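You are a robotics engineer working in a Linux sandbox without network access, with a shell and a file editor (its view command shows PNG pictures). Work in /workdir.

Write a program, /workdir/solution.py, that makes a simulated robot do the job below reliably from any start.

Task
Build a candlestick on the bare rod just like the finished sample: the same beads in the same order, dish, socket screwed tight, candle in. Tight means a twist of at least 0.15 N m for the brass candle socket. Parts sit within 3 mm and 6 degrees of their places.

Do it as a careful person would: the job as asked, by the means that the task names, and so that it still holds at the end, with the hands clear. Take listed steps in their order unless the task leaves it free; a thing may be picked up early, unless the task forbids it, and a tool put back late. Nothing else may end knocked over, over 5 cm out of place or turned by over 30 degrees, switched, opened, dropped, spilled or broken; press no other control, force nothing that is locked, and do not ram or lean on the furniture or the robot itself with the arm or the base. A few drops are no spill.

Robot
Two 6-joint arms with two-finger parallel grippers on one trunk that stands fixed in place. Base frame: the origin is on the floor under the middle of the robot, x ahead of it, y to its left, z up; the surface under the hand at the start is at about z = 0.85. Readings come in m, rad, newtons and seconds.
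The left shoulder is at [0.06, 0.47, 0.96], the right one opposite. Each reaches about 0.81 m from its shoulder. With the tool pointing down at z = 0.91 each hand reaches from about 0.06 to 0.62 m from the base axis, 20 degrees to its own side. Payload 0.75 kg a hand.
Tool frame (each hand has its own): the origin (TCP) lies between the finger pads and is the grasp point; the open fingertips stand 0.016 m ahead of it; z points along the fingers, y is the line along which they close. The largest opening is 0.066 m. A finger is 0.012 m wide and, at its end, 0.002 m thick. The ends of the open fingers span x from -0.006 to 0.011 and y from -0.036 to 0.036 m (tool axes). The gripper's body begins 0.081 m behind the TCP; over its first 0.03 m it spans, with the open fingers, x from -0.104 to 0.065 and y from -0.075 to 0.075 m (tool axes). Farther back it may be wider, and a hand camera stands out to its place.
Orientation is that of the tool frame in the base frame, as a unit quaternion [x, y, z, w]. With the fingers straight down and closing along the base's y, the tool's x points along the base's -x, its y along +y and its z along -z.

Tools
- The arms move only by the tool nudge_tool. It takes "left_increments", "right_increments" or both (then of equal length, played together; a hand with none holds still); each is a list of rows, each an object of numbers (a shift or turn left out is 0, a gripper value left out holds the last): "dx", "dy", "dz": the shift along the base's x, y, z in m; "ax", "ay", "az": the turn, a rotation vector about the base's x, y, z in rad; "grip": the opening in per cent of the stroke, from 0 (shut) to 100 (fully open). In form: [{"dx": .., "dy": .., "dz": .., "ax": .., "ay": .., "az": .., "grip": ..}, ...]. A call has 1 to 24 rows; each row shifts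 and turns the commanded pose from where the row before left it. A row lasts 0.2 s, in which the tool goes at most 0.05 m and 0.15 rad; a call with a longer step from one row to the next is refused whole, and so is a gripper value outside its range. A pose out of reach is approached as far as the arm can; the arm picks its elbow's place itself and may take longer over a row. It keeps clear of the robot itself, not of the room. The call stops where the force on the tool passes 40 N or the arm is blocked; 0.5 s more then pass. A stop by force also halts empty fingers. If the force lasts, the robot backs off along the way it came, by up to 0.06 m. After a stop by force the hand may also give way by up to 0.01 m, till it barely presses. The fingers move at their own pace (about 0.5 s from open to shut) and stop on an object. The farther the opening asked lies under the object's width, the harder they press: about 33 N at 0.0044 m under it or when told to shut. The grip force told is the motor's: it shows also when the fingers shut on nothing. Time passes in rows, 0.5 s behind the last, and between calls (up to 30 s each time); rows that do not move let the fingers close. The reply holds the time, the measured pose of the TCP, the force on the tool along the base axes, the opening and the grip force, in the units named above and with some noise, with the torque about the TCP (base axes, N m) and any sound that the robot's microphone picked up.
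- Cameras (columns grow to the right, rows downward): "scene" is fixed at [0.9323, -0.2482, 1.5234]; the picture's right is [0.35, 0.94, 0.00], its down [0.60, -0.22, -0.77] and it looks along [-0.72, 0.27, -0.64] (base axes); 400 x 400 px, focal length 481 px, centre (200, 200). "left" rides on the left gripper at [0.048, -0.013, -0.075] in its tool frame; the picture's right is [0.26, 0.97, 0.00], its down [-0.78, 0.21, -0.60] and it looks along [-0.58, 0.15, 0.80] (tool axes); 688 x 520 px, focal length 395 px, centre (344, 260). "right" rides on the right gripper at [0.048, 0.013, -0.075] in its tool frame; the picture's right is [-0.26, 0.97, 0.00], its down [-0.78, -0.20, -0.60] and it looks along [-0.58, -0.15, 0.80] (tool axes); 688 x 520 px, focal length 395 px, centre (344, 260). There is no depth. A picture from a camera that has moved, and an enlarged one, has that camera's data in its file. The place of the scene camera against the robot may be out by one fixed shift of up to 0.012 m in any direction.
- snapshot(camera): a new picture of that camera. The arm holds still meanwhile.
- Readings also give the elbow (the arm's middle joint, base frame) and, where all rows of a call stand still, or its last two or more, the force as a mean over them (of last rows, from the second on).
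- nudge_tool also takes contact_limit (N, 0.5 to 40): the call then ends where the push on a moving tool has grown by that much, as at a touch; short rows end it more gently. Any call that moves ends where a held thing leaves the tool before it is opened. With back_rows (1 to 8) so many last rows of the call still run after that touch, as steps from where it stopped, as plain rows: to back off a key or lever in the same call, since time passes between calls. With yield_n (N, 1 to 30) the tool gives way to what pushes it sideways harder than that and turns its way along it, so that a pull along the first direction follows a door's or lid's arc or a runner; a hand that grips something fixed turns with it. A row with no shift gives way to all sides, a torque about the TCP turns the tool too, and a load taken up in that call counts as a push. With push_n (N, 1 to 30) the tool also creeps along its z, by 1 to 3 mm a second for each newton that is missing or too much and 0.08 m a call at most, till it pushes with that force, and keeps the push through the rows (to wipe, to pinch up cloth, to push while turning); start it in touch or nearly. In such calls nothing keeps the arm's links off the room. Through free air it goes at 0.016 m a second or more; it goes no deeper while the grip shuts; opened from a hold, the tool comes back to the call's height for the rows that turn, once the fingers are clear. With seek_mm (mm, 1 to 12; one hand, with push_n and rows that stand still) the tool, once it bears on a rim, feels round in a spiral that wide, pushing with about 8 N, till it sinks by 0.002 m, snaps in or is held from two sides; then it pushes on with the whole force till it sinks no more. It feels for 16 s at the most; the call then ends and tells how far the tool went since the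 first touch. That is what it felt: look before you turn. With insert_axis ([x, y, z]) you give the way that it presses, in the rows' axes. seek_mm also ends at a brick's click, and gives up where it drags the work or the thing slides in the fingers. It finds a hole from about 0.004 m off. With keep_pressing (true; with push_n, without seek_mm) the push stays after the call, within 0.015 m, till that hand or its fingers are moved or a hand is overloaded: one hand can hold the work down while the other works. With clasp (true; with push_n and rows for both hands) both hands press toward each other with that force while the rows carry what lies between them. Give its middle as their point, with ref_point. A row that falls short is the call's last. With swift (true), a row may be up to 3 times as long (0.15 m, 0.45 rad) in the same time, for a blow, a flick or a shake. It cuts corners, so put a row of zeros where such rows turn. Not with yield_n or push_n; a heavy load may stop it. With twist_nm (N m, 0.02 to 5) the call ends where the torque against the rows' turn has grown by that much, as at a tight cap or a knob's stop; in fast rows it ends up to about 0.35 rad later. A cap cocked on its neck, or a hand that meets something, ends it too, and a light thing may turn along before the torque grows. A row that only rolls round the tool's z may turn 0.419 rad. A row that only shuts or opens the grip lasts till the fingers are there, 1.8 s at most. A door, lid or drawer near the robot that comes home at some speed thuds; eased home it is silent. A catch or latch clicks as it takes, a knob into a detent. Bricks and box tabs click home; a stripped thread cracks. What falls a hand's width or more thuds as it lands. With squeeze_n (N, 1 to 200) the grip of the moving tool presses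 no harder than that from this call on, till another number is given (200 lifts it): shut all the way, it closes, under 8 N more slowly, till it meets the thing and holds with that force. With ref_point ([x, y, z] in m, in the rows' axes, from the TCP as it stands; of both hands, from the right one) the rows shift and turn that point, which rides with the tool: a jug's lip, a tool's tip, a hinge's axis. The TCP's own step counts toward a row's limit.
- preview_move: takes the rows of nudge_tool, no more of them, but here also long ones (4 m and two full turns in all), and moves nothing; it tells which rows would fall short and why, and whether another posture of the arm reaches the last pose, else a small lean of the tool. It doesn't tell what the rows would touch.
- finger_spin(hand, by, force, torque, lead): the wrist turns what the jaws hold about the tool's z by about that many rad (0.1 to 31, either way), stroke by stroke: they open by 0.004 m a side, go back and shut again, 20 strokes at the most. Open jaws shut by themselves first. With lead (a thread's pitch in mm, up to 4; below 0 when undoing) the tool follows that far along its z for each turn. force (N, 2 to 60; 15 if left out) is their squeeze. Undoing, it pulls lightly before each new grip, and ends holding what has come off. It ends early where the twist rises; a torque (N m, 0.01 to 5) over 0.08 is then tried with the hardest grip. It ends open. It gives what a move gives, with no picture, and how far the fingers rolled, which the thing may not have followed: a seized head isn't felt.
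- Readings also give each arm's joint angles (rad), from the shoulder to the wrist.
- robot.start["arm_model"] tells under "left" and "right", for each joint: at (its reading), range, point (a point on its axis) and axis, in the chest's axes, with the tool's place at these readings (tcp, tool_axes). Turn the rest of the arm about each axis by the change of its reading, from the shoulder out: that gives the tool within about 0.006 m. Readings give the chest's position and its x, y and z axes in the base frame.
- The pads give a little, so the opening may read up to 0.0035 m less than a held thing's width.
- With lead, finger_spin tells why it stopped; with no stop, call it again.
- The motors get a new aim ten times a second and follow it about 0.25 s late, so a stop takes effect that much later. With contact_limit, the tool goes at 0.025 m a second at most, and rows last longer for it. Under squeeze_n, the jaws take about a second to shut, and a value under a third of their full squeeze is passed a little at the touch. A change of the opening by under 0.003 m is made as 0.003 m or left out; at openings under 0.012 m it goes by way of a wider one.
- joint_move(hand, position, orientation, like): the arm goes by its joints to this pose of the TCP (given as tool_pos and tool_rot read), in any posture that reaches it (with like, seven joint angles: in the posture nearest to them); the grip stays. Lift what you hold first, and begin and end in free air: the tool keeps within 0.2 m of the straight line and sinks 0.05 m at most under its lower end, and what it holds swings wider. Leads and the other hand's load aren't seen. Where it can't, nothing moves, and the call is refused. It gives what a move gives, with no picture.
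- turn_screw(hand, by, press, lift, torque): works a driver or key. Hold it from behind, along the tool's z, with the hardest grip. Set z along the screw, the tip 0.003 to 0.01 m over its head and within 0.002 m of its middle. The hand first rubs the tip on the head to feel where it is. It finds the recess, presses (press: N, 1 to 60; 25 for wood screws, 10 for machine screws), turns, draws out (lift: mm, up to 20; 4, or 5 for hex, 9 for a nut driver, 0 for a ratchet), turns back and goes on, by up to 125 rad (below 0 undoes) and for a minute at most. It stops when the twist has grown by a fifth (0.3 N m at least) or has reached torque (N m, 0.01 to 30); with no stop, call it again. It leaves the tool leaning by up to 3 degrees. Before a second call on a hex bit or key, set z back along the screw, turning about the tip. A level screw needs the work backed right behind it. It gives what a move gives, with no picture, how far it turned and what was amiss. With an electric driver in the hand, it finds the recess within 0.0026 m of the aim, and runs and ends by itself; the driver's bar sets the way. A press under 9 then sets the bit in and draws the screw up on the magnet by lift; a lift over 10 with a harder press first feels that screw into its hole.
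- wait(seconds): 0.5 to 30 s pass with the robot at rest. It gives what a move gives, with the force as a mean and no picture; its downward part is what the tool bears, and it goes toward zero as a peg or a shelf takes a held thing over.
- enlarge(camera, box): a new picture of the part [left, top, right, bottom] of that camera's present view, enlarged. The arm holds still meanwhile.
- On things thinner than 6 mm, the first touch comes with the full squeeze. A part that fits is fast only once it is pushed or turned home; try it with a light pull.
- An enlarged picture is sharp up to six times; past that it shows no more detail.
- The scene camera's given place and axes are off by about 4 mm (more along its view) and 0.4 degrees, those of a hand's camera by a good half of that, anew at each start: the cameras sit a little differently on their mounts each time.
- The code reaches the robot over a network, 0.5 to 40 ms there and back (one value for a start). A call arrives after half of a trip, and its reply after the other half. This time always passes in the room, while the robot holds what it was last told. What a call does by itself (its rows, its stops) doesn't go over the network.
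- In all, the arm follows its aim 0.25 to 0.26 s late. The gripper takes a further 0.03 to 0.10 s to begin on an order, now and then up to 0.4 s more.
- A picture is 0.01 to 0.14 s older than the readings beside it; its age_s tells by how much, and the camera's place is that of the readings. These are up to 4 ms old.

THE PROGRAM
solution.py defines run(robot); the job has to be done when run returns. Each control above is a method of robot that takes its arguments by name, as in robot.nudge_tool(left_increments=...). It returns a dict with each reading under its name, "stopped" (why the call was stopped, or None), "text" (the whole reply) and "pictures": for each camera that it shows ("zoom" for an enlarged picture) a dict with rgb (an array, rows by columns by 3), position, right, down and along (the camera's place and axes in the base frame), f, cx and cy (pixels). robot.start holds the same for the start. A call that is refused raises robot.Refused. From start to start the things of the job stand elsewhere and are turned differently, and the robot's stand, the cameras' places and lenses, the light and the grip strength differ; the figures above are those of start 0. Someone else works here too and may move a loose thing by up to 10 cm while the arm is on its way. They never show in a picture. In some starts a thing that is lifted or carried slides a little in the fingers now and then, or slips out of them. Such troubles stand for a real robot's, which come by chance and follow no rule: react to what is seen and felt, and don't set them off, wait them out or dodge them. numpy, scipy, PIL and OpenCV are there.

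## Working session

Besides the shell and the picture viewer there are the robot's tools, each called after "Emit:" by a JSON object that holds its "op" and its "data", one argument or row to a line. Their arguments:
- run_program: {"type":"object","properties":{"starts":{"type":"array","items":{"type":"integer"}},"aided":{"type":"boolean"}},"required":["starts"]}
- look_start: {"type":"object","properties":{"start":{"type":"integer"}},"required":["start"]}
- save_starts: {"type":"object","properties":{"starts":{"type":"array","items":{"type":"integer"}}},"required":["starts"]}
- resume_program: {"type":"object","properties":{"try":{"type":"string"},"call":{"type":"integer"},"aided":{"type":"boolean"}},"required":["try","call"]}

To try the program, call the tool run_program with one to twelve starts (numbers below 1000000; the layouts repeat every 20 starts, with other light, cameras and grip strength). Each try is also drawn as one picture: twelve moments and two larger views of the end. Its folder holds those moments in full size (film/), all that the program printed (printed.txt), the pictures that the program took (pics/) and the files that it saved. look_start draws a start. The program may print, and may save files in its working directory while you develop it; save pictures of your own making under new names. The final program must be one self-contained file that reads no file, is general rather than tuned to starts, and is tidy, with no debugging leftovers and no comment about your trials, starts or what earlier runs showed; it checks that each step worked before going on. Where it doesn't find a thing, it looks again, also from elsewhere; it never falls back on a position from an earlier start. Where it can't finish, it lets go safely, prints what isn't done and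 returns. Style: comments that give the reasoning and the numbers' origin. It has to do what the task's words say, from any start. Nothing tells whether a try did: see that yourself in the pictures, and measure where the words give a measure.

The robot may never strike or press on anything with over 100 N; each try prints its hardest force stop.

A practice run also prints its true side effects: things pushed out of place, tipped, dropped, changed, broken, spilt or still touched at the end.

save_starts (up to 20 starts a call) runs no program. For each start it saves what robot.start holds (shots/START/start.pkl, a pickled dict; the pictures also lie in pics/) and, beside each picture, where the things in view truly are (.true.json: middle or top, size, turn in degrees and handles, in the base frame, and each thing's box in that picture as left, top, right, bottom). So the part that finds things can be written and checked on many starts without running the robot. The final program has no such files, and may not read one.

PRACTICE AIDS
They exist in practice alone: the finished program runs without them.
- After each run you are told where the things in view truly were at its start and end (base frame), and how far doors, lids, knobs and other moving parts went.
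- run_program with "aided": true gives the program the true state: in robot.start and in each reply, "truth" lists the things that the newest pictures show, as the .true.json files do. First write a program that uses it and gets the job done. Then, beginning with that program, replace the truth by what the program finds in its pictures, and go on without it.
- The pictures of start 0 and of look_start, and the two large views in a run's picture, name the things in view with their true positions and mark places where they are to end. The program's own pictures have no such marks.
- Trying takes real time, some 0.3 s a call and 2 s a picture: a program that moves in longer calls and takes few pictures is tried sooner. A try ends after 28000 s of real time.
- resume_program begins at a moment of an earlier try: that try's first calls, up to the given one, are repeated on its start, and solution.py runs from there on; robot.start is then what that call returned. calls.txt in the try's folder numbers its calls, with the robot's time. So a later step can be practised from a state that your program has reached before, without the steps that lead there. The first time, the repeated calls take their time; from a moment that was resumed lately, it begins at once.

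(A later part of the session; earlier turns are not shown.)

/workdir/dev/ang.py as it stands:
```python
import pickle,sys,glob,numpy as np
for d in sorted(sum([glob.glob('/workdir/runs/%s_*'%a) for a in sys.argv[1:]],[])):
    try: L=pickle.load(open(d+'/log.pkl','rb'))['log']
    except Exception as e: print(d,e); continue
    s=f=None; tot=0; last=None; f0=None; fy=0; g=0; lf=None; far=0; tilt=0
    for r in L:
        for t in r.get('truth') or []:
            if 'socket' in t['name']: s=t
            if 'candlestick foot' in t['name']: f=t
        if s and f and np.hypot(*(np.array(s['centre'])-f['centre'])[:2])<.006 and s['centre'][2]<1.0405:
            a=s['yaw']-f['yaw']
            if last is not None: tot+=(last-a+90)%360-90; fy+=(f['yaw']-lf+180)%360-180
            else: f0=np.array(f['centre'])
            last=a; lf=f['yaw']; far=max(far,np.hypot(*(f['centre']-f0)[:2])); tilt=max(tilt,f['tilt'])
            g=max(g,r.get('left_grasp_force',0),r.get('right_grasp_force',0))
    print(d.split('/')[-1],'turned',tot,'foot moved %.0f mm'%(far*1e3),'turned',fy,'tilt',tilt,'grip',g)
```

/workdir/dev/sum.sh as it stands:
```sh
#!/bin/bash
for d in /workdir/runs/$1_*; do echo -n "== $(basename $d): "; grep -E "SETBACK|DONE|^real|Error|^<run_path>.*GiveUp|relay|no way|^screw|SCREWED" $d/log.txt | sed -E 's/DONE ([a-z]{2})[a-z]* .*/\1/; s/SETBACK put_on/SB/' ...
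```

Emit:
{"op": "run_program", "data": {
  "starts": [51,57,58,59,40,60,61,62,63,64],
  "aided": true
}}

```text
start 51: the program ran to its end; ended at 938 s after 764 calls; force stops 0; side effects: none; picture: runs/041_start51/film.png
truly, at the start (base frame, m): candlestick foot middle [0.365, 0.063, 0.939], turned -91.0 degrees; teal cone bead middle [0.316, -0.132, 0.86], turned 136.0 degrees; yellow ball bead middle [0.409, 0.189, 0.863], turned 135.0 degrees; purple ring bead middle [0.511, -0.01, 0.857], turned -82.0 degrees; pink drum bead middle [0.331, 0.192, 0.861], turned -65.0 degrees; black disc bead middle [0.311, -0.035, 0.856], turned -90.0 degrees; orange spindle bead middle [0.303, 0.305, 0.86], turned 175.0 degrees; green ball bead middle [0.418, -0.11, 0.863], turned -169.0 degrees; grey drip dish middle [0.489, 0.17, 0.855], turned -87.0 degrees; cream candle middle [0.391, -0.273, 0.89], turned 109.0 degrees; brass candle socket middle [0.515, -0.235, 0.865], turned -159.0 degrees; finished sample candlestick middle [0.428, 0.297, 0.98], turned -87.0 degrees; blue ball bead middle [0.406, -0.03, 0.863], turned -90.0 degrees; candle block middle [0.488, -0.12, 0.862], turned -90.0 degrees; clean paper cup middle [0.59, 0.335, 0.892], turned -95.0 degrees; clean paper cup middle [0.6, 0.24, 0.892], turned -40.0 degrees
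truly, at the end (base frame, m): candlestick foot middle [0.364, 0.063, 0.939], turned -91.0 degrees; teal cone bead middle [0.364, 0.063, 0.884], turned 175.0 degrees; yellow ball bead middle [0.364, 0.064, 0.907], turned 110.0 degrees; purple ring bead middle [0.364, 0.063, 0.927], turned -66.0 degrees; pink drum bead middle [0.364, 0.063, 0.945], turned -95.0 degrees; black disc bead middle [0.364, 0.064, 0.962], turned -57.0 degrees; orange spindle bead middle [0.364, 0.063, 0.978], turned -164.0 degrees; green ball bead middle [0.364, 0.064, 1.001], turned -121.0 degrees; grey drip dish middle [0.364, 0.064, 1.018], turned -135.0 degrees; cream candle middle [0.364, 0.064, 1.07], turned 105.0 degrees; brass candle socket middle [0.364, 0.063, 1.033], turned -130.0 degrees; finished sample candlestick middle [0.428, 0.297, 0.98], turned -87.0 degrees
truly, parts that move: scale tare button slides from 0 (shut) to 2 (open) mm: -0 at the start, -0 to -0 on the way, -0 at the end
The teal bead is in place.
The yellow bead is in place.
The purple bead is in place.
The pink bead is in place.
The black bead is in place.
The orange bead is in place.
The green bead is in place.
The dish is in place.
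The socket is in place.
The candle is in place.
The socket is tight: at least 0.174 N m.

start 57: the program ran to its end; ended at 1018 s after 835 calls; force stops 0; side effects: none; picture: runs/041_start57/film.png
truly, at the start (base frame, m): candlestick foot middle [0.376, 0.094, 0.939], turned 89.0 degrees; teal cone bead middle [0.358, -0.105, 0.86], turned -67.0 degrees; yellow ball bead middle [0.317, 0.211, 0.863], turned -112.0 degrees; purple ring bead middle [0.509, -0.022, 0.857], turned -74.0 degrees; pink drum bead middle [0.306, 0.324, 0.861], turned 164.0 degrees; black disc bead middle [0.332, -0.03, 0.856], turned -95.0 degrees; orange spindle bead middle [0.406, 0.194, 0.86], turned -94.0 degrees; green ball bead middle [0.343, -0.216, 0.863], turned 17.0 degrees; grey drip dish middle [0.485, 0.174, 0.855], turned -91.0 degrees; cream candle middle [0.515, -0.215, 0.89], turned 115.0 degrees; brass candle socket middle [0.429, -0.182, 0.865], turned -13.0 degrees; finished sample candlestick middle [0.464, 0.295, 0.98], turned -81.0 degrees; blue ball bead middle [0.406, -0.03, 0.863], turned -90.0 degrees; candle block middle [0.488, -0.12, 0.862], turned -90.0 degrees; clean paper cup middle [0.59, 0.335, 0.892], turned -95.0 degrees; red ring bead middle [0.502, 0.08, 0.857], turned -90.0 degrees
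truly, at the end (base frame, m): candlestick foot middle [0.374, 0.1, 0.939], turned 90.0 degrees; teal cone bead middle [0.374, 0.1, 0.884], turned -38.0 degrees; yellow ball bead middle [0.373, 0.1, 0.907], turned -51.0 degrees; purple ring bead middle [0.374, 0.1, 0.927], turned -30.0 degrees; pink drum bead middle [0.374, 0.1, 0.945], turned 174.0 degrees; black disc bead middle [0.374, 0.1, 0.962], turned -121.0 degrees; orange spindle bead middle [0.373, 0.1, 0.978], turned -106.0 degrees; green ball bead middle [0.374, 0.1, 1.001], turned 75.0 degrees; grey drip dish middle [0.374, 0.1, 1.018], turned -150.0 degrees; cream candle middle [0.374, 0.1, 1.07], turned -177.0 degrees; brass candle socket middle [0.374, 0.1, 1.033], turned -68.0 degrees; finished sample candlestick middle [0.464, 0.295, 0.98], turned -81.0 degrees
truly, parts that move: scale tare button slides from 0 (shut) to 2 (open) mm: -0 at the start, -0 to -0 on the way, -0 at the end
The teal bead is in place.
The yellow bead is in place.
The purple bead is in place.
Setback: stopped in row 5 (left hand): the held thing left the tool; the commanded pose is now the measured one.
The pink bead is in place.
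The black bead is in place.
The orange bead is in place.
The green bead is in place.
The dish is in place.
The socket is in place.
The candle is in place.
The socket is tight: at least 0.183 N m.

start 58: the program ran to its end; ended at 1002 s after 817 calls; force stops 0; side effects: none; picture: runs/041_start58/film.png
truly, at the start (base frame, m): candlestick foot middle [0.395, -0.02, 0.939], turned -90.0 degrees; teal cone bead middle [0.353, -0.244, 0.86], turned 18.0 degrees; yellow ball bead middle [0.31, -0.012, 0.863], turned -113.0 degrees; purple ring bead middle [0.48, -0.126, 0.857], turned 170.0 degrees; pink drum bead middle [0.314, 0.169, 0.861], turned 22.0 degrees; black disc bead middle [0.346, -0.118, 0.856], turned -105.0 degrees; orange spindle bead middle [0.379, 0.092, 0.86], turned 43.0 degrees; green ball bead middle [0.459, -0.299, 0.863], turned -41.0 degrees; grey drip dish middle [0.482, 0.108, 0.855], turned -94.0 degrees; cream candle middle [0.387, -0.317, 0.89], turned 171.0 degrees; brass candle socket middle [0.42, -0.212, 0.865], turned 38.0 degrees; finished sample candlestick middle [0.444, 0.211, 0.98], turned -82.0 degrees; blue ball bead middle [0.406, -0.13, 0.863], turned -90.0 degrees; red ring bead middle [0.502, -0.02, 0.857], turned -90.0 degrees; candle block middle [0.488, -0.22, 0.862], turned -90.0 degrees; clean paper cup middle [0.6, 0.14, 0.892], turned -40.0 degrees
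truly, at the end (base frame, m): candlestick foot middle [0.394, -0.022, 0.939], turned -92.0 degrees; teal cone bead middle [0.395, -0.022, 0.884], turned 93.0 degrees; yellow ball bead middle [0.395, -0.022, 0.907], turned -144.0 degrees; purple ring bead middle [0.394, -0.022, 0.927], turned -177.0 degrees; pink drum bead middle [0.395, -0.022, 0.945], turned 54.0 degrees; black disc bead middle [0.395, -0.023, 0.962], turned -66.0 degrees; orange spindle bead middle [0.395, -0.022, 0.978], turned 2.0 degrees; green ball bead middle [0.394, -0.022, 1.001], turned -106.0 degrees; grey drip dish middle [0.394, -0.023, 1.018], turned -151.0 degrees; cream candle middle [0.395, -0.022, 1.07], turned 166.0 degrees; brass candle socket middle [0.394, -0.022, 1.033], turned 59.0 degrees; finished sample candlestick middle [0.444, 0.211, 0.98], turned -82.0 degrees; candle block middle [0.488, -0.22, 0.862], turned -90.0 degrees; blue ball bead middle [0.406, -0.13, 0.863], turned -90.0 degrees
truly, parts that move: scale tare button slides from 0 (shut) to 2 (open) mm: -0 at the start, -0 to -0 on the way, -0 at the end
The teal bead is in place.
The yellow bead is in place.
Setback: it isn't where it was.
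The purple bead is in place.
The pink bead is in place.
The black bead is in place.
The orange bead is in place.
The green bead is in place.
The dish is in place.
The socket is in place.
The candle is in place.
The socket is tight: at least 0.169 N m.

start 59: the program ran to its end; ended at 228 s after 247 calls; force stops 0; side effects: none; picture: runs/041_start59/film.png
truly, at the start (base frame, m): candlestick foot middle [0.348, -0.032, 0.939], turned -92.0 degrees; teal cone bead middle [0.276, -0.201, 0.86], turned 87.0 degrees; yellow ball bead middle [0.258, -0.059, 0.863], turned 117.0 degrees; purple ring bead middle [0.455, -0.107, 0.857], turned -76.0 degrees; pink drum bead middle [0.285, 0.213, 0.861], turned 118.0 degrees; black disc bead middle [0.288, -0.13, 0.856], turned -90.0 degrees; orange spindle bead middle [0.308, 0.079, 0.86], turned 11.0 degrees; green ball bead middle [0.449, -0.302, 0.863], turned 57.0 degrees; grey drip dish middle [0.407, 0.075, 0.855], turned -83.0 degrees; cream candle middle [0.38, -0.21, 0.896], turned -120.0 degrees; brass candle socket middle [0.345, -0.381, 0.865], turned -85.0 degrees; blue ball bead middle [0.356, -0.13, 0.863], turned -90.0 degrees; candle block middle [0.38, -0.21, 0.862], turned -120.0 degrees; finished sample candlestick middle [0.415, 0.209, 0.98], turned -69.0 degrees; red ring bead middle [0.452, -0.02, 0.857], turned -90.0 degrees; clean paper cup middle [0.55, -0.05, 0.892], turned -80.0 degrees
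truly, at the end (base frame, m): candlestick foot middle [0.348, -0.032, 0.939], turned -92.0 degrees; teal cone bead middle [0.347, -0.033, 0.884], turned 117.0 degrees; yellow ball bead middle [0.258, -0.059, 0.863], turned 117.0 degrees; purple ring bead middle [0.455, -0.107, 0.857], turned -76.0 degrees; pink drum bead middle [0.285, 0.213, 0.861], turned 118.0 degrees; black disc bead middle [0.288, -0.13, 0.856], turned -90.0 degrees; orange spindle bead middle [0.308, 0.079, 0.86], turned 11.0 degrees; green ball bead middle [0.449, -0.302, 0.863], turned 57.0 degrees; grey drip dish middle [0.407, 0.075, 0.855], turned -83.0 degrees; cream candle middle [0.38, -0.21, 0.896], turned -120.0 degrees; brass candle socket middle [0.345, -0.381, 0.865], turned -85.0 degrees; finished sample candlestick middle [0.415, 0.209, 0.98], turned -69.0 degrees; candle block middle [0.38, -0.21, 0.862], turned -120.0 degrees; blue ball bead middle [0.356, -0.13, 0.863], turned -90.0 degrees; scale tare button middle [0.544, -0.285, 0.869], slid to -0.0 (shut 0.0, open 0.002); clean paper cup middle [0.54, 0.235, 0.892], turned -95.0 degrees
truly, parts that move: scale tare button slides from 0 (shut) to 2 (open) mm: -0 at the start, -0 to -0 on the way, -0 at the end
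The teal bead is in place.
Setback: things have been moved.
Setback: things have been moved.
Setback: things have been moved.
Setback: things have been moved.
Setback: things have been moved.
Setback: things have been moved.
Setback: things have been moved.
Setback: things have been moved.
Setback: things have been moved.
Setback: things have been moved.
Stopped: things have been moved. Not done: yellow bead, purple bead, pink bead, black bead, orange bead, green bead, dish, socket, candle.

start 40: the program ran to its end; ended at 979 s after 795 calls; force stops 0; side effects: none; picture: runs/041_start40/film.png
truly, at the start (base frame, m): candlestick foot middle [0.35, 0.022, 0.939], turned -86.0 degrees; teal cone bead middle [0.351, -0.186, 0.86], turned -40.0 degrees; yellow ball bead middle [0.26, 0.008, 0.863], turned 159.0 degrees; purple ring bead middle [0.457, -0.054, 0.857], turned -79.0 degrees; pink drum bead middle [0.312, 0.238, 0.861], turned -4.0 degrees; black disc bead middle [0.275, -0.088, 0.856], turned -93.0 degrees; orange spindle bead middle [0.323, 0.142, 0.86], turned -43.0 degrees; green ball bead middle [0.275, -0.231, 0.863], turned -159.0 degrees; grey drip dish middle [0.441, 0.135, 0.855], turned -88.0 degrees; cream candle middle [0.27, -0.177, 0.89], turned 46.0 degrees; brass candle socket middle [0.375, -0.306, 0.865], turned 119.0 degrees; finished sample candlestick middle [0.405, 0.256, 0.98], turned -83.0 degrees; blue ball bead middle [0.356, -0.08, 0.863], turned -90.0 degrees; candle block middle [0.438, -0.17, 0.862], turned -90.0 degrees; red ring bead middle [0.452, 0.03, 0.857], turned -90.0 degrees; clean paper cup middle [0.55, 0.19, 0.892], turned -40.0 degrees
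truly, at the end (base frame, m): candlestick foot middle [0.349, 0.024, 0.939], turned -87.0 degrees; teal cone bead middle [0.349, 0.024, 0.884], turned -37.0 degrees; yellow ball bead middle [0.349, 0.024, 0.907], turned -159.0 degrees; purple ring bead middle [0.348, 0.024, 0.927], turned -67.0 degrees; pink drum bead middle [0.348, 0.024, 0.945], turned -42.0 degrees; black disc bead middle [0.349, 0.025, 0.962], turned -107.0 degrees; orange spindle bead middle [0.349, 0.025, 0.978], turned -92.0 degrees; green ball bead middle [0.348, 0.024, 1.001], turned 169.0 degrees; grey drip dish middle [0.348, 0.024, 1.018], turned -127.0 degrees; cream candle middle [0.349, 0.024, 1.07], turned 61.0 degrees; brass candle socket middle [0.349, 0.024, 1.033], turned 161.0 degrees; finished sample candlestick middle [0.405, 0.256, 0.98], turned -83.0 degrees; candle block middle [0.438, -0.17, 0.862], turned -90.0 degrees; clean paper cup middle [0.54, 0.285, 0.892], turned -95.0 degrees; blue ball bead middle [0.356, -0.08, 0.863], turned -90.0 degrees; scale tare button middle [0.544, -0.235, 0.869], slid to -0.0 (shut 0.0, open 0.002)
truly, parts that move: scale tare button slides from 0 (shut) to 2 (open) mm: -0 at the start, -0 to -0 on the way, -0 at the end
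Setback: it isn't where it was.
The teal bead is in place.
The yellow bead is in place.
The purple bead is in place.
The pink bead is in place.
The black bead is in place.
The orange bead is in place.
The green bead is in place.
The dish is in place.
The socket is in place.
The candle is in place.
The socket is tight: at least 0.161 N m.

start 60: the program ran to its end; ended at 976 s after 780 calls; force stops 0; side effects: none; picture: runs/041_start60/film.png
truly, at the start (base frame, m): candlestick foot middle [0.35, 0.022, 0.939], turned -86.0 degrees; teal cone bead middle [0.351, -0.186, 0.86], turned -40.0 degrees; yellow ball bead middle [0.26, 0.008, 0.863], turned 159.0 degrees; purple ring bead middle [0.457, -0.054, 0.857], turned -79.0 degrees; pink drum bead middle [0.312, 0.238, 0.861], turned -4.0 degrees; black disc bead middle [0.275, -0.088, 0.856], turned -93.0 degrees; orange spindle bead middle [0.323, 0.142, 0.86], turned -43.0 degrees; green ball bead middle [0.275, -0.231, 0.863], turned -159.0 degrees; grey drip dish middle [0.441, 0.135, 0.855], turned -88.0 degrees; cream candle middle [0.27, -0.177, 0.89], turned 46.0 degrees; brass candle socket middle [0.375, -0.306, 0.865], turned 119.0 degrees; blue ball bead middle [0.356, -0.08, 0.863], turned -90.0 degrees; candle block middle [0.438, -0.17, 0.862], turned -90.0 degrees; finished sample candlestick middle [0.405, 0.256, 0.98], turned -83.0 degrees; red ring bead middle [0.452, 0.03, 0.857], turned -90.0 degrees; clean paper cup middle [0.55, 0.0, 0.892], turned -80.0 degrees
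truly, at the end (base frame, m): candlestick foot middle [0.348, 0.024, 0.939], turned -87.0 degrees; teal cone bead middle [0.349, 0.025, 0.884], turned -66.0 degrees; yellow ball bead middle [0.348, 0.024, 0.907], turned -159.0 degrees; purple ring bead middle [0.348, 0.024, 0.927], turned -69.0 degrees; pink drum bead middle [0.349, 0.025, 0.945], turned -44.0 degrees; black disc bead middle [0.349, 0.025, 0.962], turned -107.0 degrees; orange spindle bead middle [0.349, 0.025, 0.978], turned -91.0 degrees; green ball bead middle [0.349, 0.025, 1.001], turned 169.0 degrees; grey drip dish middle [0.348, 0.024, 1.018], turned -141.0 degrees; cream candle middle [0.349, 0.024, 1.07], turned 61.0 degrees; brass candle socket middle [0.348, 0.024, 1.033], turned 158.0 degrees; finished sample candlestick middle [0.405, 0.256, 0.98], turned -83.0 degrees; candle block middle [0.438, -0.17, 0.862], turned -90.0 degrees; clean paper cup middle [0.54, 0.285, 0.892], turned -95.0 degrees; blue ball bead middle [0.356, -0.08, 0.863], turned -90.0 degrees; scale tare button middle [0.544, -0.235, 0.869], slid to -0.0 (shut 0.0, open 0.002)
truly, parts that move: scale tare button slides from 0 (shut) to 2 (open) mm: -0 at the start, -0 to -0 on the way, -0 at the end
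The teal bead is in place.
The yellow bead is in place.
The purple bead is in place.
The pink bead is in place.
The black bead is in place.
The orange bead is in place.
The green bead is in place.
The dish is in place.
The socket is in place.
The candle is in place.
The socket is tight: at least 0.169 N m.

start 61: the program ran to its end; ended at 1024 s after 816 calls; force stops 0; side effects: none; picture: runs/041_start61/film.png
truly, at the start (base frame, m): candlestick foot middle [0.335, 0.068, 0.939], turned -91.0 degrees; teal cone bead middle [0.429, -0.204, 0.86], turned -75.0 degrees; yellow ball bead middle [0.258, 0.221, 0.863], turned 102.0 degrees; purple ring bead middle [0.44, -0.031, 0.857], turned -84.0 degrees; pink drum bead middle [0.294, 0.29, 0.861], turned 147.0 degrees; black disc bead middle [0.288, -0.03, 0.856], turned -90.0 degrees; orange spindle bead middle [0.325, 0.162, 0.86], turned -95.0 degrees; green ball bead middle [0.378, -0.103, 0.863], turned -4.0 degrees; grey drip dish middle [0.433, 0.18, 0.855], turned -115.0 degrees; cream candle middle [0.282, -0.189, 0.89], turned 110.0 degrees; brass candle socket middle [0.332, -0.234, 0.865], turned 13.0 degrees; finished sample candlestick middle [0.419, 0.311, 0.98], turned -76.0 degrees; clean paper cup middle [0.54, 0.335, 0.892], turned -95.0 degrees; clean paper cup middle [0.55, 0.24, 0.892], turned -40.0 degrees; steel plate middle [0.583, -0.453, 0.864], turned -90.0 degrees; steel plate middle [0.583, -0.452, 0.86], turned -90.0 degrees
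truly, at the end (base frame, m): candlestick foot middle [0.335, 0.069, 0.939], turned -91.0 degrees; teal cone bead middle [0.335, 0.069, 0.884], turned -94.0 degrees; yellow ball bead middle [0.336, 0.069, 0.907], turned 69.0 degrees; purple ring bead middle [0.335, 0.069, 0.927], turned -100.0 degrees; pink drum bead middle [0.335, 0.07, 0.945], turned 152.0 degrees; black disc bead middle [0.335, 0.069, 0.962], turned -55.0 degrees; orange spindle bead middle [0.335, 0.069, 0.978], turned -66.0 degrees; green ball bead middle [0.335, 0.069, 1.001], turned 42.0 degrees; grey drip dish middle [0.335, 0.069, 1.018], turned -169.0 degrees; cream candle middle [0.336, 0.069, 1.07], turned 127.0 degrees; brass candle socket middle [0.335, 0.069, 1.033], turned -41.0 degrees; finished sample candlestick middle [0.419, 0.311, 0.98], turned -76.0 degrees; clean paper cup middle [0.54, 0.335, 0.892], turned -95.0 degrees; candle block middle [0.438, -0.12, 0.862], turned -90.0 degrees; clean paper cup middle [0.55, 0.24, 0.892], turned -40.0 degrees
truly, parts that move: scale tare button slides from 0 (shut) to 2 (open) mm: -0 at the start, -0 to -0 on the way, -0 at the end
The teal bead is in place.
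Setback: it isn't where it was.
The yellow bead is in place.
The purple bead is in place.
The pink bead is in place.
The black bead is in place.
The orange bead is in place.
The green bead is in place.
The dish is in place.
The socket is in place.
The candle is in place.
The socket is tight: at least 0.183 N m.

start 62: the program ran to its end; ended at 1038 s after 861 calls; force stops 1, the hardest at 40 N; side effects: none; picture: runs/041_start62/film.png
truly, at the start (base frame, m): candlestick foot middle [0.354, 0.037, 0.939], turned -87.0 degrees; teal cone bead middle [0.349, -0.198, 0.86], turned -87.0 degrees; yellow ball bead middle [0.287, 0.149, 0.863], turned -47.0 degrees; purple ring bead middle [0.44, -0.087, 0.857], turned 125.0 degrees; pink drum bead middle [0.249, 0.225, 0.861], turned -59.0 degrees; black disc bead middle [0.291, -0.069, 0.856], turned 178.0 degrees; orange spindle bead middle [0.355, 0.139, 0.86], turned -93.0 degrees; green ball bead middle [0.302, -0.315, 0.863], turned 63.0 degrees; grey drip dish middle [0.444, 0.141, 0.855], turned -89.0 degrees; cream candle middle [0.313, -0.128, 0.89], turned 7.0 degrees; brass candle socket middle [0.393, -0.266, 0.865], turned -164.0 degrees; finished sample candlestick middle [0.411, 0.256, 0.98], turned -85.0 degrees; blue ball bead middle [0.356, -0.08, 0.863], turned -90.0 degrees; red ring bead middle [0.452, 0.03, 0.857], turned -90.0 degrees; candle block middle [0.438, -0.17, 0.862], turned -90.0 degrees; clean paper cup middle [0.54, 0.285, 0.892], turned -95.0 degrees
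truly, at the end (base frame, m): candlestick foot middle [0.353, 0.062, 0.939], turned -63.0 degrees; teal cone bead middle [0.353, 0.063, 0.884], turned -119.0 degrees; yellow ball bead middle [0.353, 0.063, 0.907], turned -41.0 degrees; purple ring bead middle [0.353, 0.062, 0.927], turned 116.0 degrees; pink drum bead middle [0.353, 0.063, 0.945], turned 2.0 degrees; black disc bead middle [0.353, 0.062, 0.962], turned -171.0 degrees; orange spindle bead middle [0.353, 0.063, 0.978], turned -78.0 degrees; green ball bead middle [0.353, 0.063, 1.001], turned 147.0 degrees; grey drip dish middle [0.353, 0.062, 1.018], turned -116.0 degrees; cream candle middle [0.354, 0.062, 1.07], turned 21.0 degrees; brass candle socket middle [0.353, 0.062, 1.033], turned -103.0 degrees; finished sample candlestick middle [0.411, 0.256, 0.98], turned -85.0 degrees; candle block middle [0.438, -0.17, 0.862], turned -90.0 degrees; clean paper cup middle [0.54, 0.285, 0.892], turned -95.0 degrees; blue ball bead middle [0.356, -0.08, 0.863], turned -90.0 degrees; scale tare button middle [0.544, -0.235, 0.869], slid to -0.0 (shut 0.0, open 0.002)
truly, parts that move: scale tare button slides from 0 (shut) to 2 (open) mm: -0 at the start, -0 to -0 on the way, -0 at the end
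The teal bead is in place.
The yellow bead is in place.
The purple bead is in place.
Setback: things have been moved.
The pink bead is in place.
The black bead is in place.
The orange bead is in place.
Setback: something is in the hand's way.
The green bead is in place.
The dish is in place.
Setback: stopped in row 10 (right hand): the force on the tool passed its limit at 40 N (the readings are from after the stop); the commanded pose is now the measured one.
The socket is in place.
The candle is in place.
The socket is tight: at least 0.166 N m.

start 63: the program ran to its end; ended at 973 s after 775 calls; force stops 0; side effects: none; picture: runs/041_start63/film.png
truly, at the start (base frame, m): candlestick foot middle [0.447, -0.078, 0.939], turned -95.0 degrees; teal cone bead middle [0.366, -0.271, 0.86], turned -92.0 degrees; yellow ball bead middle [0.405, 0.023, 0.863], turned -86.0 degrees; purple ring bead middle [0.546, -0.136, 0.857], turned -89.0 degrees; pink drum bead middle [0.383, 0.195, 0.861], turned -56.0 degrees; black disc bead middle [0.363, -0.181, 0.856], turned -87.0 degrees; orange spindle bead middle [0.381, 0.104, 0.86], turned 94.0 degrees; green ball bead middle [0.475, -0.38, 0.863], turned 102.0 degrees; grey drip dish middle [0.488, 0.035, 0.855], turned -103.0 degrees; cream candle middle [0.452, -0.246, 0.89], turned -72.0 degrees; brass candle socket middle [0.543, -0.413, 0.865], turned -52.0 degrees; finished sample candlestick middle [0.498, 0.14, 0.98], turned -87.0 degrees; red ring bead middle [0.552, -0.07, 0.857], turned -90.0 degrees; blue ball bead middle [0.456, -0.18, 0.863], turned -90.0 degrees; clean paper cup middle [0.64, 0.185, 0.892], turned -95.0 degrees; clean paper cup middle [0.65, 0.09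, 0.892], turned -40.0 degrees
truly, at the end (base frame, m): candlestick foot middle [0.449, -0.076, 0.939], turned -94.0 degrees; teal cone bead middle [0.448, -0.076, 0.884], turned -22.0 degrees; yellow ball bead middle [0.449, -0.076, 0.907], turned -54.0 degrees; purple ring bead middle [0.449, -0.076, 0.927], turned -81.0 degrees; pink drum bead middle [0.449, -0.076, 0.945], turned -113.0 degrees; black disc bead middle [0.449, -0.075, 0.962], turned -45.0 degrees; orange spindle bead middle [0.449, -0.076, 0.978], turned 78.0 degrees; green ball bead middle [0.449, -0.075, 1.001], turned -180.0 degrees; grey drip dish middle [0.449, -0.076, 1.018], turned -80.0 degrees; cream candle middle [0.449, -0.076, 1.07], turned -22.0 degrees; brass candle socket middle [0.449, -0.076, 1.033], turned -82.0 degrees; blue ball bead middle [0.456, -0.18, 0.863], turned -90.0 degrees; finished sample candlestick middle [0.498, 0.14, 0.98], turned -87.0 degrees; candle block middle [0.538, -0.27, 0.862], turned -90.0 degrees
truly, parts that move: scale tare button slides from 0 (shut) to 2 (open) mm: -0 at the start, -0 to -0 on the way, -0 at the end
The teal bead is in place.
The yellow bead is in place.
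The purple bead is in place.
The pink bead is in place.
The black bead is in place.
The orange bead is in place.
The green bead is in place.
The dish is in place.
The socket is in place.
The candle is in place.
The socket is tight: at least 0.175 N m.

start 64: the program ran to its end; ended at 1003 s after 790 calls; force stops 0; side effects: none; picture: runs/041_start64/film.png
truly, at the start (base frame, m): candlestick foot middle [0.32, -0.03, 0.939], turned -97.0 degrees; teal cone bead middle [0.312, -0.348, 0.86], turned -11.0 degrees; yellow ball bead middle [0.274, 0.245, 0.863], turned 101.0 degrees; purple ring bead middle [0.471, -0.152, 0.857], turned -83.0 degrees; pink drum bead middle [0.379, 0.116, 0.861], turned 168.0 degrees; black disc bead middle [0.279, -0.136, 0.856], turned -93.0 degrees; orange spindle bead middle [0.292, 0.091, 0.86], turned -97.0 degrees; green ball bead middle [0.267, -0.213, 0.863], turned -6.0 degrees; grey drip dish middle [0.446, 0.101, 0.854], turned -4.0 degrees; cream candle middle [0.295, -0.274, 0.89], turned -43.0 degrees; brass candle socket middle [0.405, -0.297, 0.865], turned 151.0 degrees; finished sample candlestick middle [0.404, 0.215, 0.98], turned -75.0 degrees; blue ball bead middle [0.356, -0.13, 0.863], turned -90.0 degrees; red ring bead middle [0.452, -0.02, 0.857], turned -90.0 degrees; candle block middle [0.438, -0.22, 0.862], turned -90.0 degrees; clean paper cup middle [0.55, -0.05, 0.892], turned -80.0 degrees
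truly, at the end (base frame, m): candlestick foot middle [0.319, -0.035, 0.939], turned -101.0 degrees; teal cone bead middle [0.319, -0.035, 0.884], turned 4.0 degrees; yellow ball bead middle [0.319, -0.036, 0.907], turned 137.0 degrees; purple ring bead middle [0.319, -0.036, 0.927], turned -83.0 degrees; pink drum bead middle [0.319, -0.035, 0.945], turned 94.0 degrees; black disc bead middle [0.319, -0.035, 0.962], turned -47.0 degrees; orange spindle bead middle [0.319, -0.035, 0.978], turned -76.0 degrees; green ball bead middle [0.319, -0.035, 1.001], turned 41.0 degrees; grey drip dish middle [0.319, -0.035, 1.018], turned -81.0 degrees; cream candle middle [0.319, -0.035, 1.07], turned 10.0 degrees; brass candle socket middle [0.319, -0.035, 1.033], turned 96.0 degrees; finished sample candlestick middle [0.404, 0.215, 0.98], turned -75.0 degrees; candle block middle [0.438, -0.22, 0.862], turned -90.0 degrees; blue ball bead middle [0.356, -0.13, 0.863], turned -90.0 degrees; scale tare button middle [0.544, -0.285, 0.869], slid to -0.0 (shut 0.0, open 0.002); clean paper cup middle [0.54, 0.235, 0.892], turned -95.0 degrees
truly, parts that move: scale tare button slides from 0 (shut) to 2 (open) mm: -0 at the start, -0 to -0 on the way, -0 at the end
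The teal bead is in place.
The yellow bead is in place.
The purple bead is in place.
The pink bead is in place.
The black bead is in place.
The orange bead is in place.
The green bead is in place.
The dish is in place.
The socket is in place.
The candle is in place.
The socket is tight: at least 0.164 N m.
```

```bash
cd /workdir; dev/sum.sh 041 2>&1 | cut -c1-220; python3 dev/ang.py 041; grep -h "^cups" runs/041*/log.txt
```

```text
== 041_start40: SB ('teal',) it isn't where it was 70;te;ye;pu;pi;bl;or;gr;di;screw left tilt 0.30 1.2 -1.2;SCREWED 0.161 level 0.0;so;ca;real 1826 s cpu 21;

== 041_start51: te;ye;pu;pi;bl;or;gr;di;screw left tilt 0.00 1.4 -1.4;SCREWED 0.174 level 0.0;so;ca;real 1717 s cpu 21;

== 041_start57: te;ye;pu;SB ('pink',) stopped in row 5 (left hand): the held thing left the tool; the commanded pose is now the measured one 194;pi;bl;or;gr;di;screw left tilt 0.00 1.4 -1.4;SCREWED 0.183 level 0.0;so;ca;

== 041_start58: te;ye;SB ('purple',) it isn't where it was 151;pu;pi;bl;or;gr;di;screw right tilt 0.45 1.0 -1.0;SCREWED 0.169 level 0.0;so;ca;real 1830 s cpu 21;

== 041_start59: te;SB ('yellow',) things have been moved 153;SB ('yellow',) things have been moved 162;SB ('yellow',) things have been moved 172;SB ('yellow',) things have been moved 182;SB ('yellow',) things have been m

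Stopped: things have been moved. Not done: yellow bead, purple bead, pink bead, black bead, orange bead, green bead, dish, socket, candle.
== 041_start60: te;ye;pu;pi;bl;or;gr;di;screw left tilt 0.30 1.2 -1.2;SCREWED 0.169 level 0.0;so;ca;real 1860 s cpu 20;

== 041_start61: te;SB ('yellow',) it isn't where it was 107;ye;pu;pi;bl;or;gr;di;screw left tilt 0.00 1.4 -1.4;SCREWED 0.183 level 0.0;so;ca;real 1852 s cpu 21;

== 041_start62: te;ye;pu;SB ('pink',) things have been moved 191;pi;bl;or;SB ('green',) something is in the hand's way 326;gr;di;screw left tilt 0.30 1.3 -1.3;SB ('socket',) stopped in row 10 (right hand): the force on t

== 041_start63: te;ye;pu;pi;bl;or;gr;di;screw right tilt 0.45 1.1 -1.1;SCREWED 0.175 level 0.0;so;ca;real 1829 s cpu 21;

== 041_start64: te;ye;pu;pi;bl;or;gr;di;screw right tilt 0.00 1.4 -1.4;SCREWED 0.164 level 0.0;so;ca;real 1803 s cpu 21;

041_start40 turned 2189.0 foot moved 3 mm turned -2.0 tilt 0 grip 23.7
041_start51 turned 2194.0 foot moved 1 mm turned 0.0 tilt 0 grip 24.8
041_start57 turned 2205.0 foot moved 6 mm turned 1.0 tilt 1 grip 30.7
041_start58 turned 2194.0 foot moved 2 mm turned -2.0 tilt 0 grip 26.7
041_start59 turned 0 foot moved 0 mm turned 0 tilt 0 grip 0
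041_start60 turned 2191.0 foot moved 4 mm turned -2.0 tilt 0 grip 26.9
041_start61 turned 2196.0 foot moved 1 mm turned 0.0 tilt 1 grip 33.5
041_start62 turned 2190.0 foot moved 25 mm turned 24.0 tilt 1 grip 31.8
041_start63 turned 2195.0 foot moved 4 mm turned 1.0 tilt 0 grip 30.1
041_start64 turned 2203.0 foot moved 4 mm turned -4.0 tilt 0 grip 22.8
cups [542.4 283.8] [542.5  94.9] [554.1  -1. ] [553.7 189.1]
cups [588.6 144.6] [601.1  48.5] [601.2 238.3] [589.4 335. ]
cups [589.2 338.1] [600.3  52.2] [590.2 146.3] [601.7 241.4]
cups [591.1 234.5] [601.8 -46.4] [590.5  44.3] [599.3 144.7]
cups [547.2  43.7] [552.9 -49.5] [396.5 320.4] [547.  232.2] [560.3 141. ]
cups [552.5 282.9] [556.6 190.9] [545.  95.] [553.    0.8]
cups [549.3 241.5] [540.4 147.9] [542.3 341. ] [547.1  50.6]
cups [549.5  94.7] [561.5  -0.9] [560.6 189.4] [551.4 279.3]
cups [ 650.1 -100.1] [640.6  -6.3] [651.4  92.6] [644.5 189.3] [ 538.7 -272.6]
cups [547.4 -48.7] [536.9  46.2] [547.1 140.6] [534.9 240.2]
```

```bash
cd /workdir; ls runs | tail -20; grep -n -i -E "stand|foot|check|moved|cup" runs/041_start59/log.txt | head -80
```

```text
038_start57
039_start42
039_start44
039_start47
039_start51
040_start42
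040_start44
040_start47
040_start51
040_start53
041_start40
041_start51
041_start57
041_start58
041_start59
041_start60
041_start61
041_start62
041_start63
041_start64
1:  find foot [417.4 208.6 862. ] merit 0.86
2:  find foot [364.1  15.  862. ] merit 0.99
28:  find foot [421.7 208.3 862. ] merit 0.85
29:  find foot [355.2 -32.8 862. ] merit 0.93
34:cups [547.2  43.7] [552.9 -49.5] [396.5 320.4] [547.  232.2] [560.3 141. ]
99:  check yellow seen 1.00 sup 1.00 inside 0.10 [-0.  0.  0.]
101:  check black seen 1.00 sup 0.98 inside 0.09 [-0.1  0.1  0. ]
102:  check dish seen 1.00 sup 0.98 inside 0.00 [ 0.3 -0.1 -0.2]
103:  check candle seen 1.00 sup 0.10 inside 0.00 [-0.  0.  0.]
108:  check yellow seen 1.00 sup 0.95 inside 0.11 [-0.  0.  0.]
127:  check yellow seen 1.00 sup 1.00 inside 0.13 [-0.1  0.   0.1]
130:  check yellow seen 1.00 sup 0.95 inside 0.15 [-0.1  0.1  0.1]
132:SETBACK put_on ('yellow',) things have been moved 153
133:  check yellow seen 1.00 sup 0.95 inside 0.16 [-0.1  0.1  0. ]
136:  check yellow seen 1.00 sup 0.93 inside 0.15 [-0.1  0.1  0. ]
138:SETBACK put_on ('yellow',) things have been moved 162
139:  check yellow seen 1.00 sup 0.97 inside 0.16 [-0.   0.2  0. ]
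142:  check yellow seen 1.00 sup 0.99 inside 0.17 [ 0.  0. -0.]
144:SETBACK put_on ('yellow',) things have been moved 172
145:  check yellow seen 1.00 sup 0.98 inside 0.14 [-0.1  0.   0. ]
148:  check yellow seen 1.00 sup 0.95 inside 0.14 [-0.  0.  0.]
150:SETBACK put_on ('yellow',) things have been moved 182
151:  check yellow seen 1.00 sup 0.98 inside 0.14 [-0.  0.  0.]
154:  check yellow seen 1.00 sup 0.99 inside 0.15 [-0.  0.  0.]
156:SETBACK put_on ('yellow',) things have been moved 191
157:  check yellow seen 1.00 sup 0.93 inside 0.15 [-0.  0.  0.]
160:  check yellow seen 1.00 sup 0.93 inside 0.16 [-0.1  0.   0.1]
162:SETBACK put_on ('yellow',) things have been moved 201
163:  check yellow seen 1.00 sup 0.99 inside 0.15 [-0.1  0.   0.1]
166:  check yellow seen 1.00 sup 1.00 inside 0.12 [-0.  0.  0.]
168:SETBACK put_on ('yellow',) things have been moved 211
169:  check yellow seen 1.00 sup 0.92 inside 0.16 [-0.1  0.   0.1]
172:  check yellow seen 1.00 sup 0.93 inside 0.13 [-0.1 -0.   0. ]
174:SETBACK put_on ('yellow',) things have been moved 222
175:  check yellow seen 1.00 sup 1.00 inside 0.13 [-0.   0.1 -0. ]
178:  check yellow seen 1.00 sup 0.92 inside 0.14 [-0.  0.  0.]
180:SETBACK put_on ('yellow',) things have been moved 232
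181:  check yellow seen 1.00 sup 0.97 inside 0.15 [-0.1 -0.   0.1]
184:  check yellow seen 1.00 sup 0.91 inside 0.15 [-0.1  0.1  0.1]
186:SETBACK put_on ('yellow',) things have been moved 241
196:<run_path>.GiveUp: things have been moved
```

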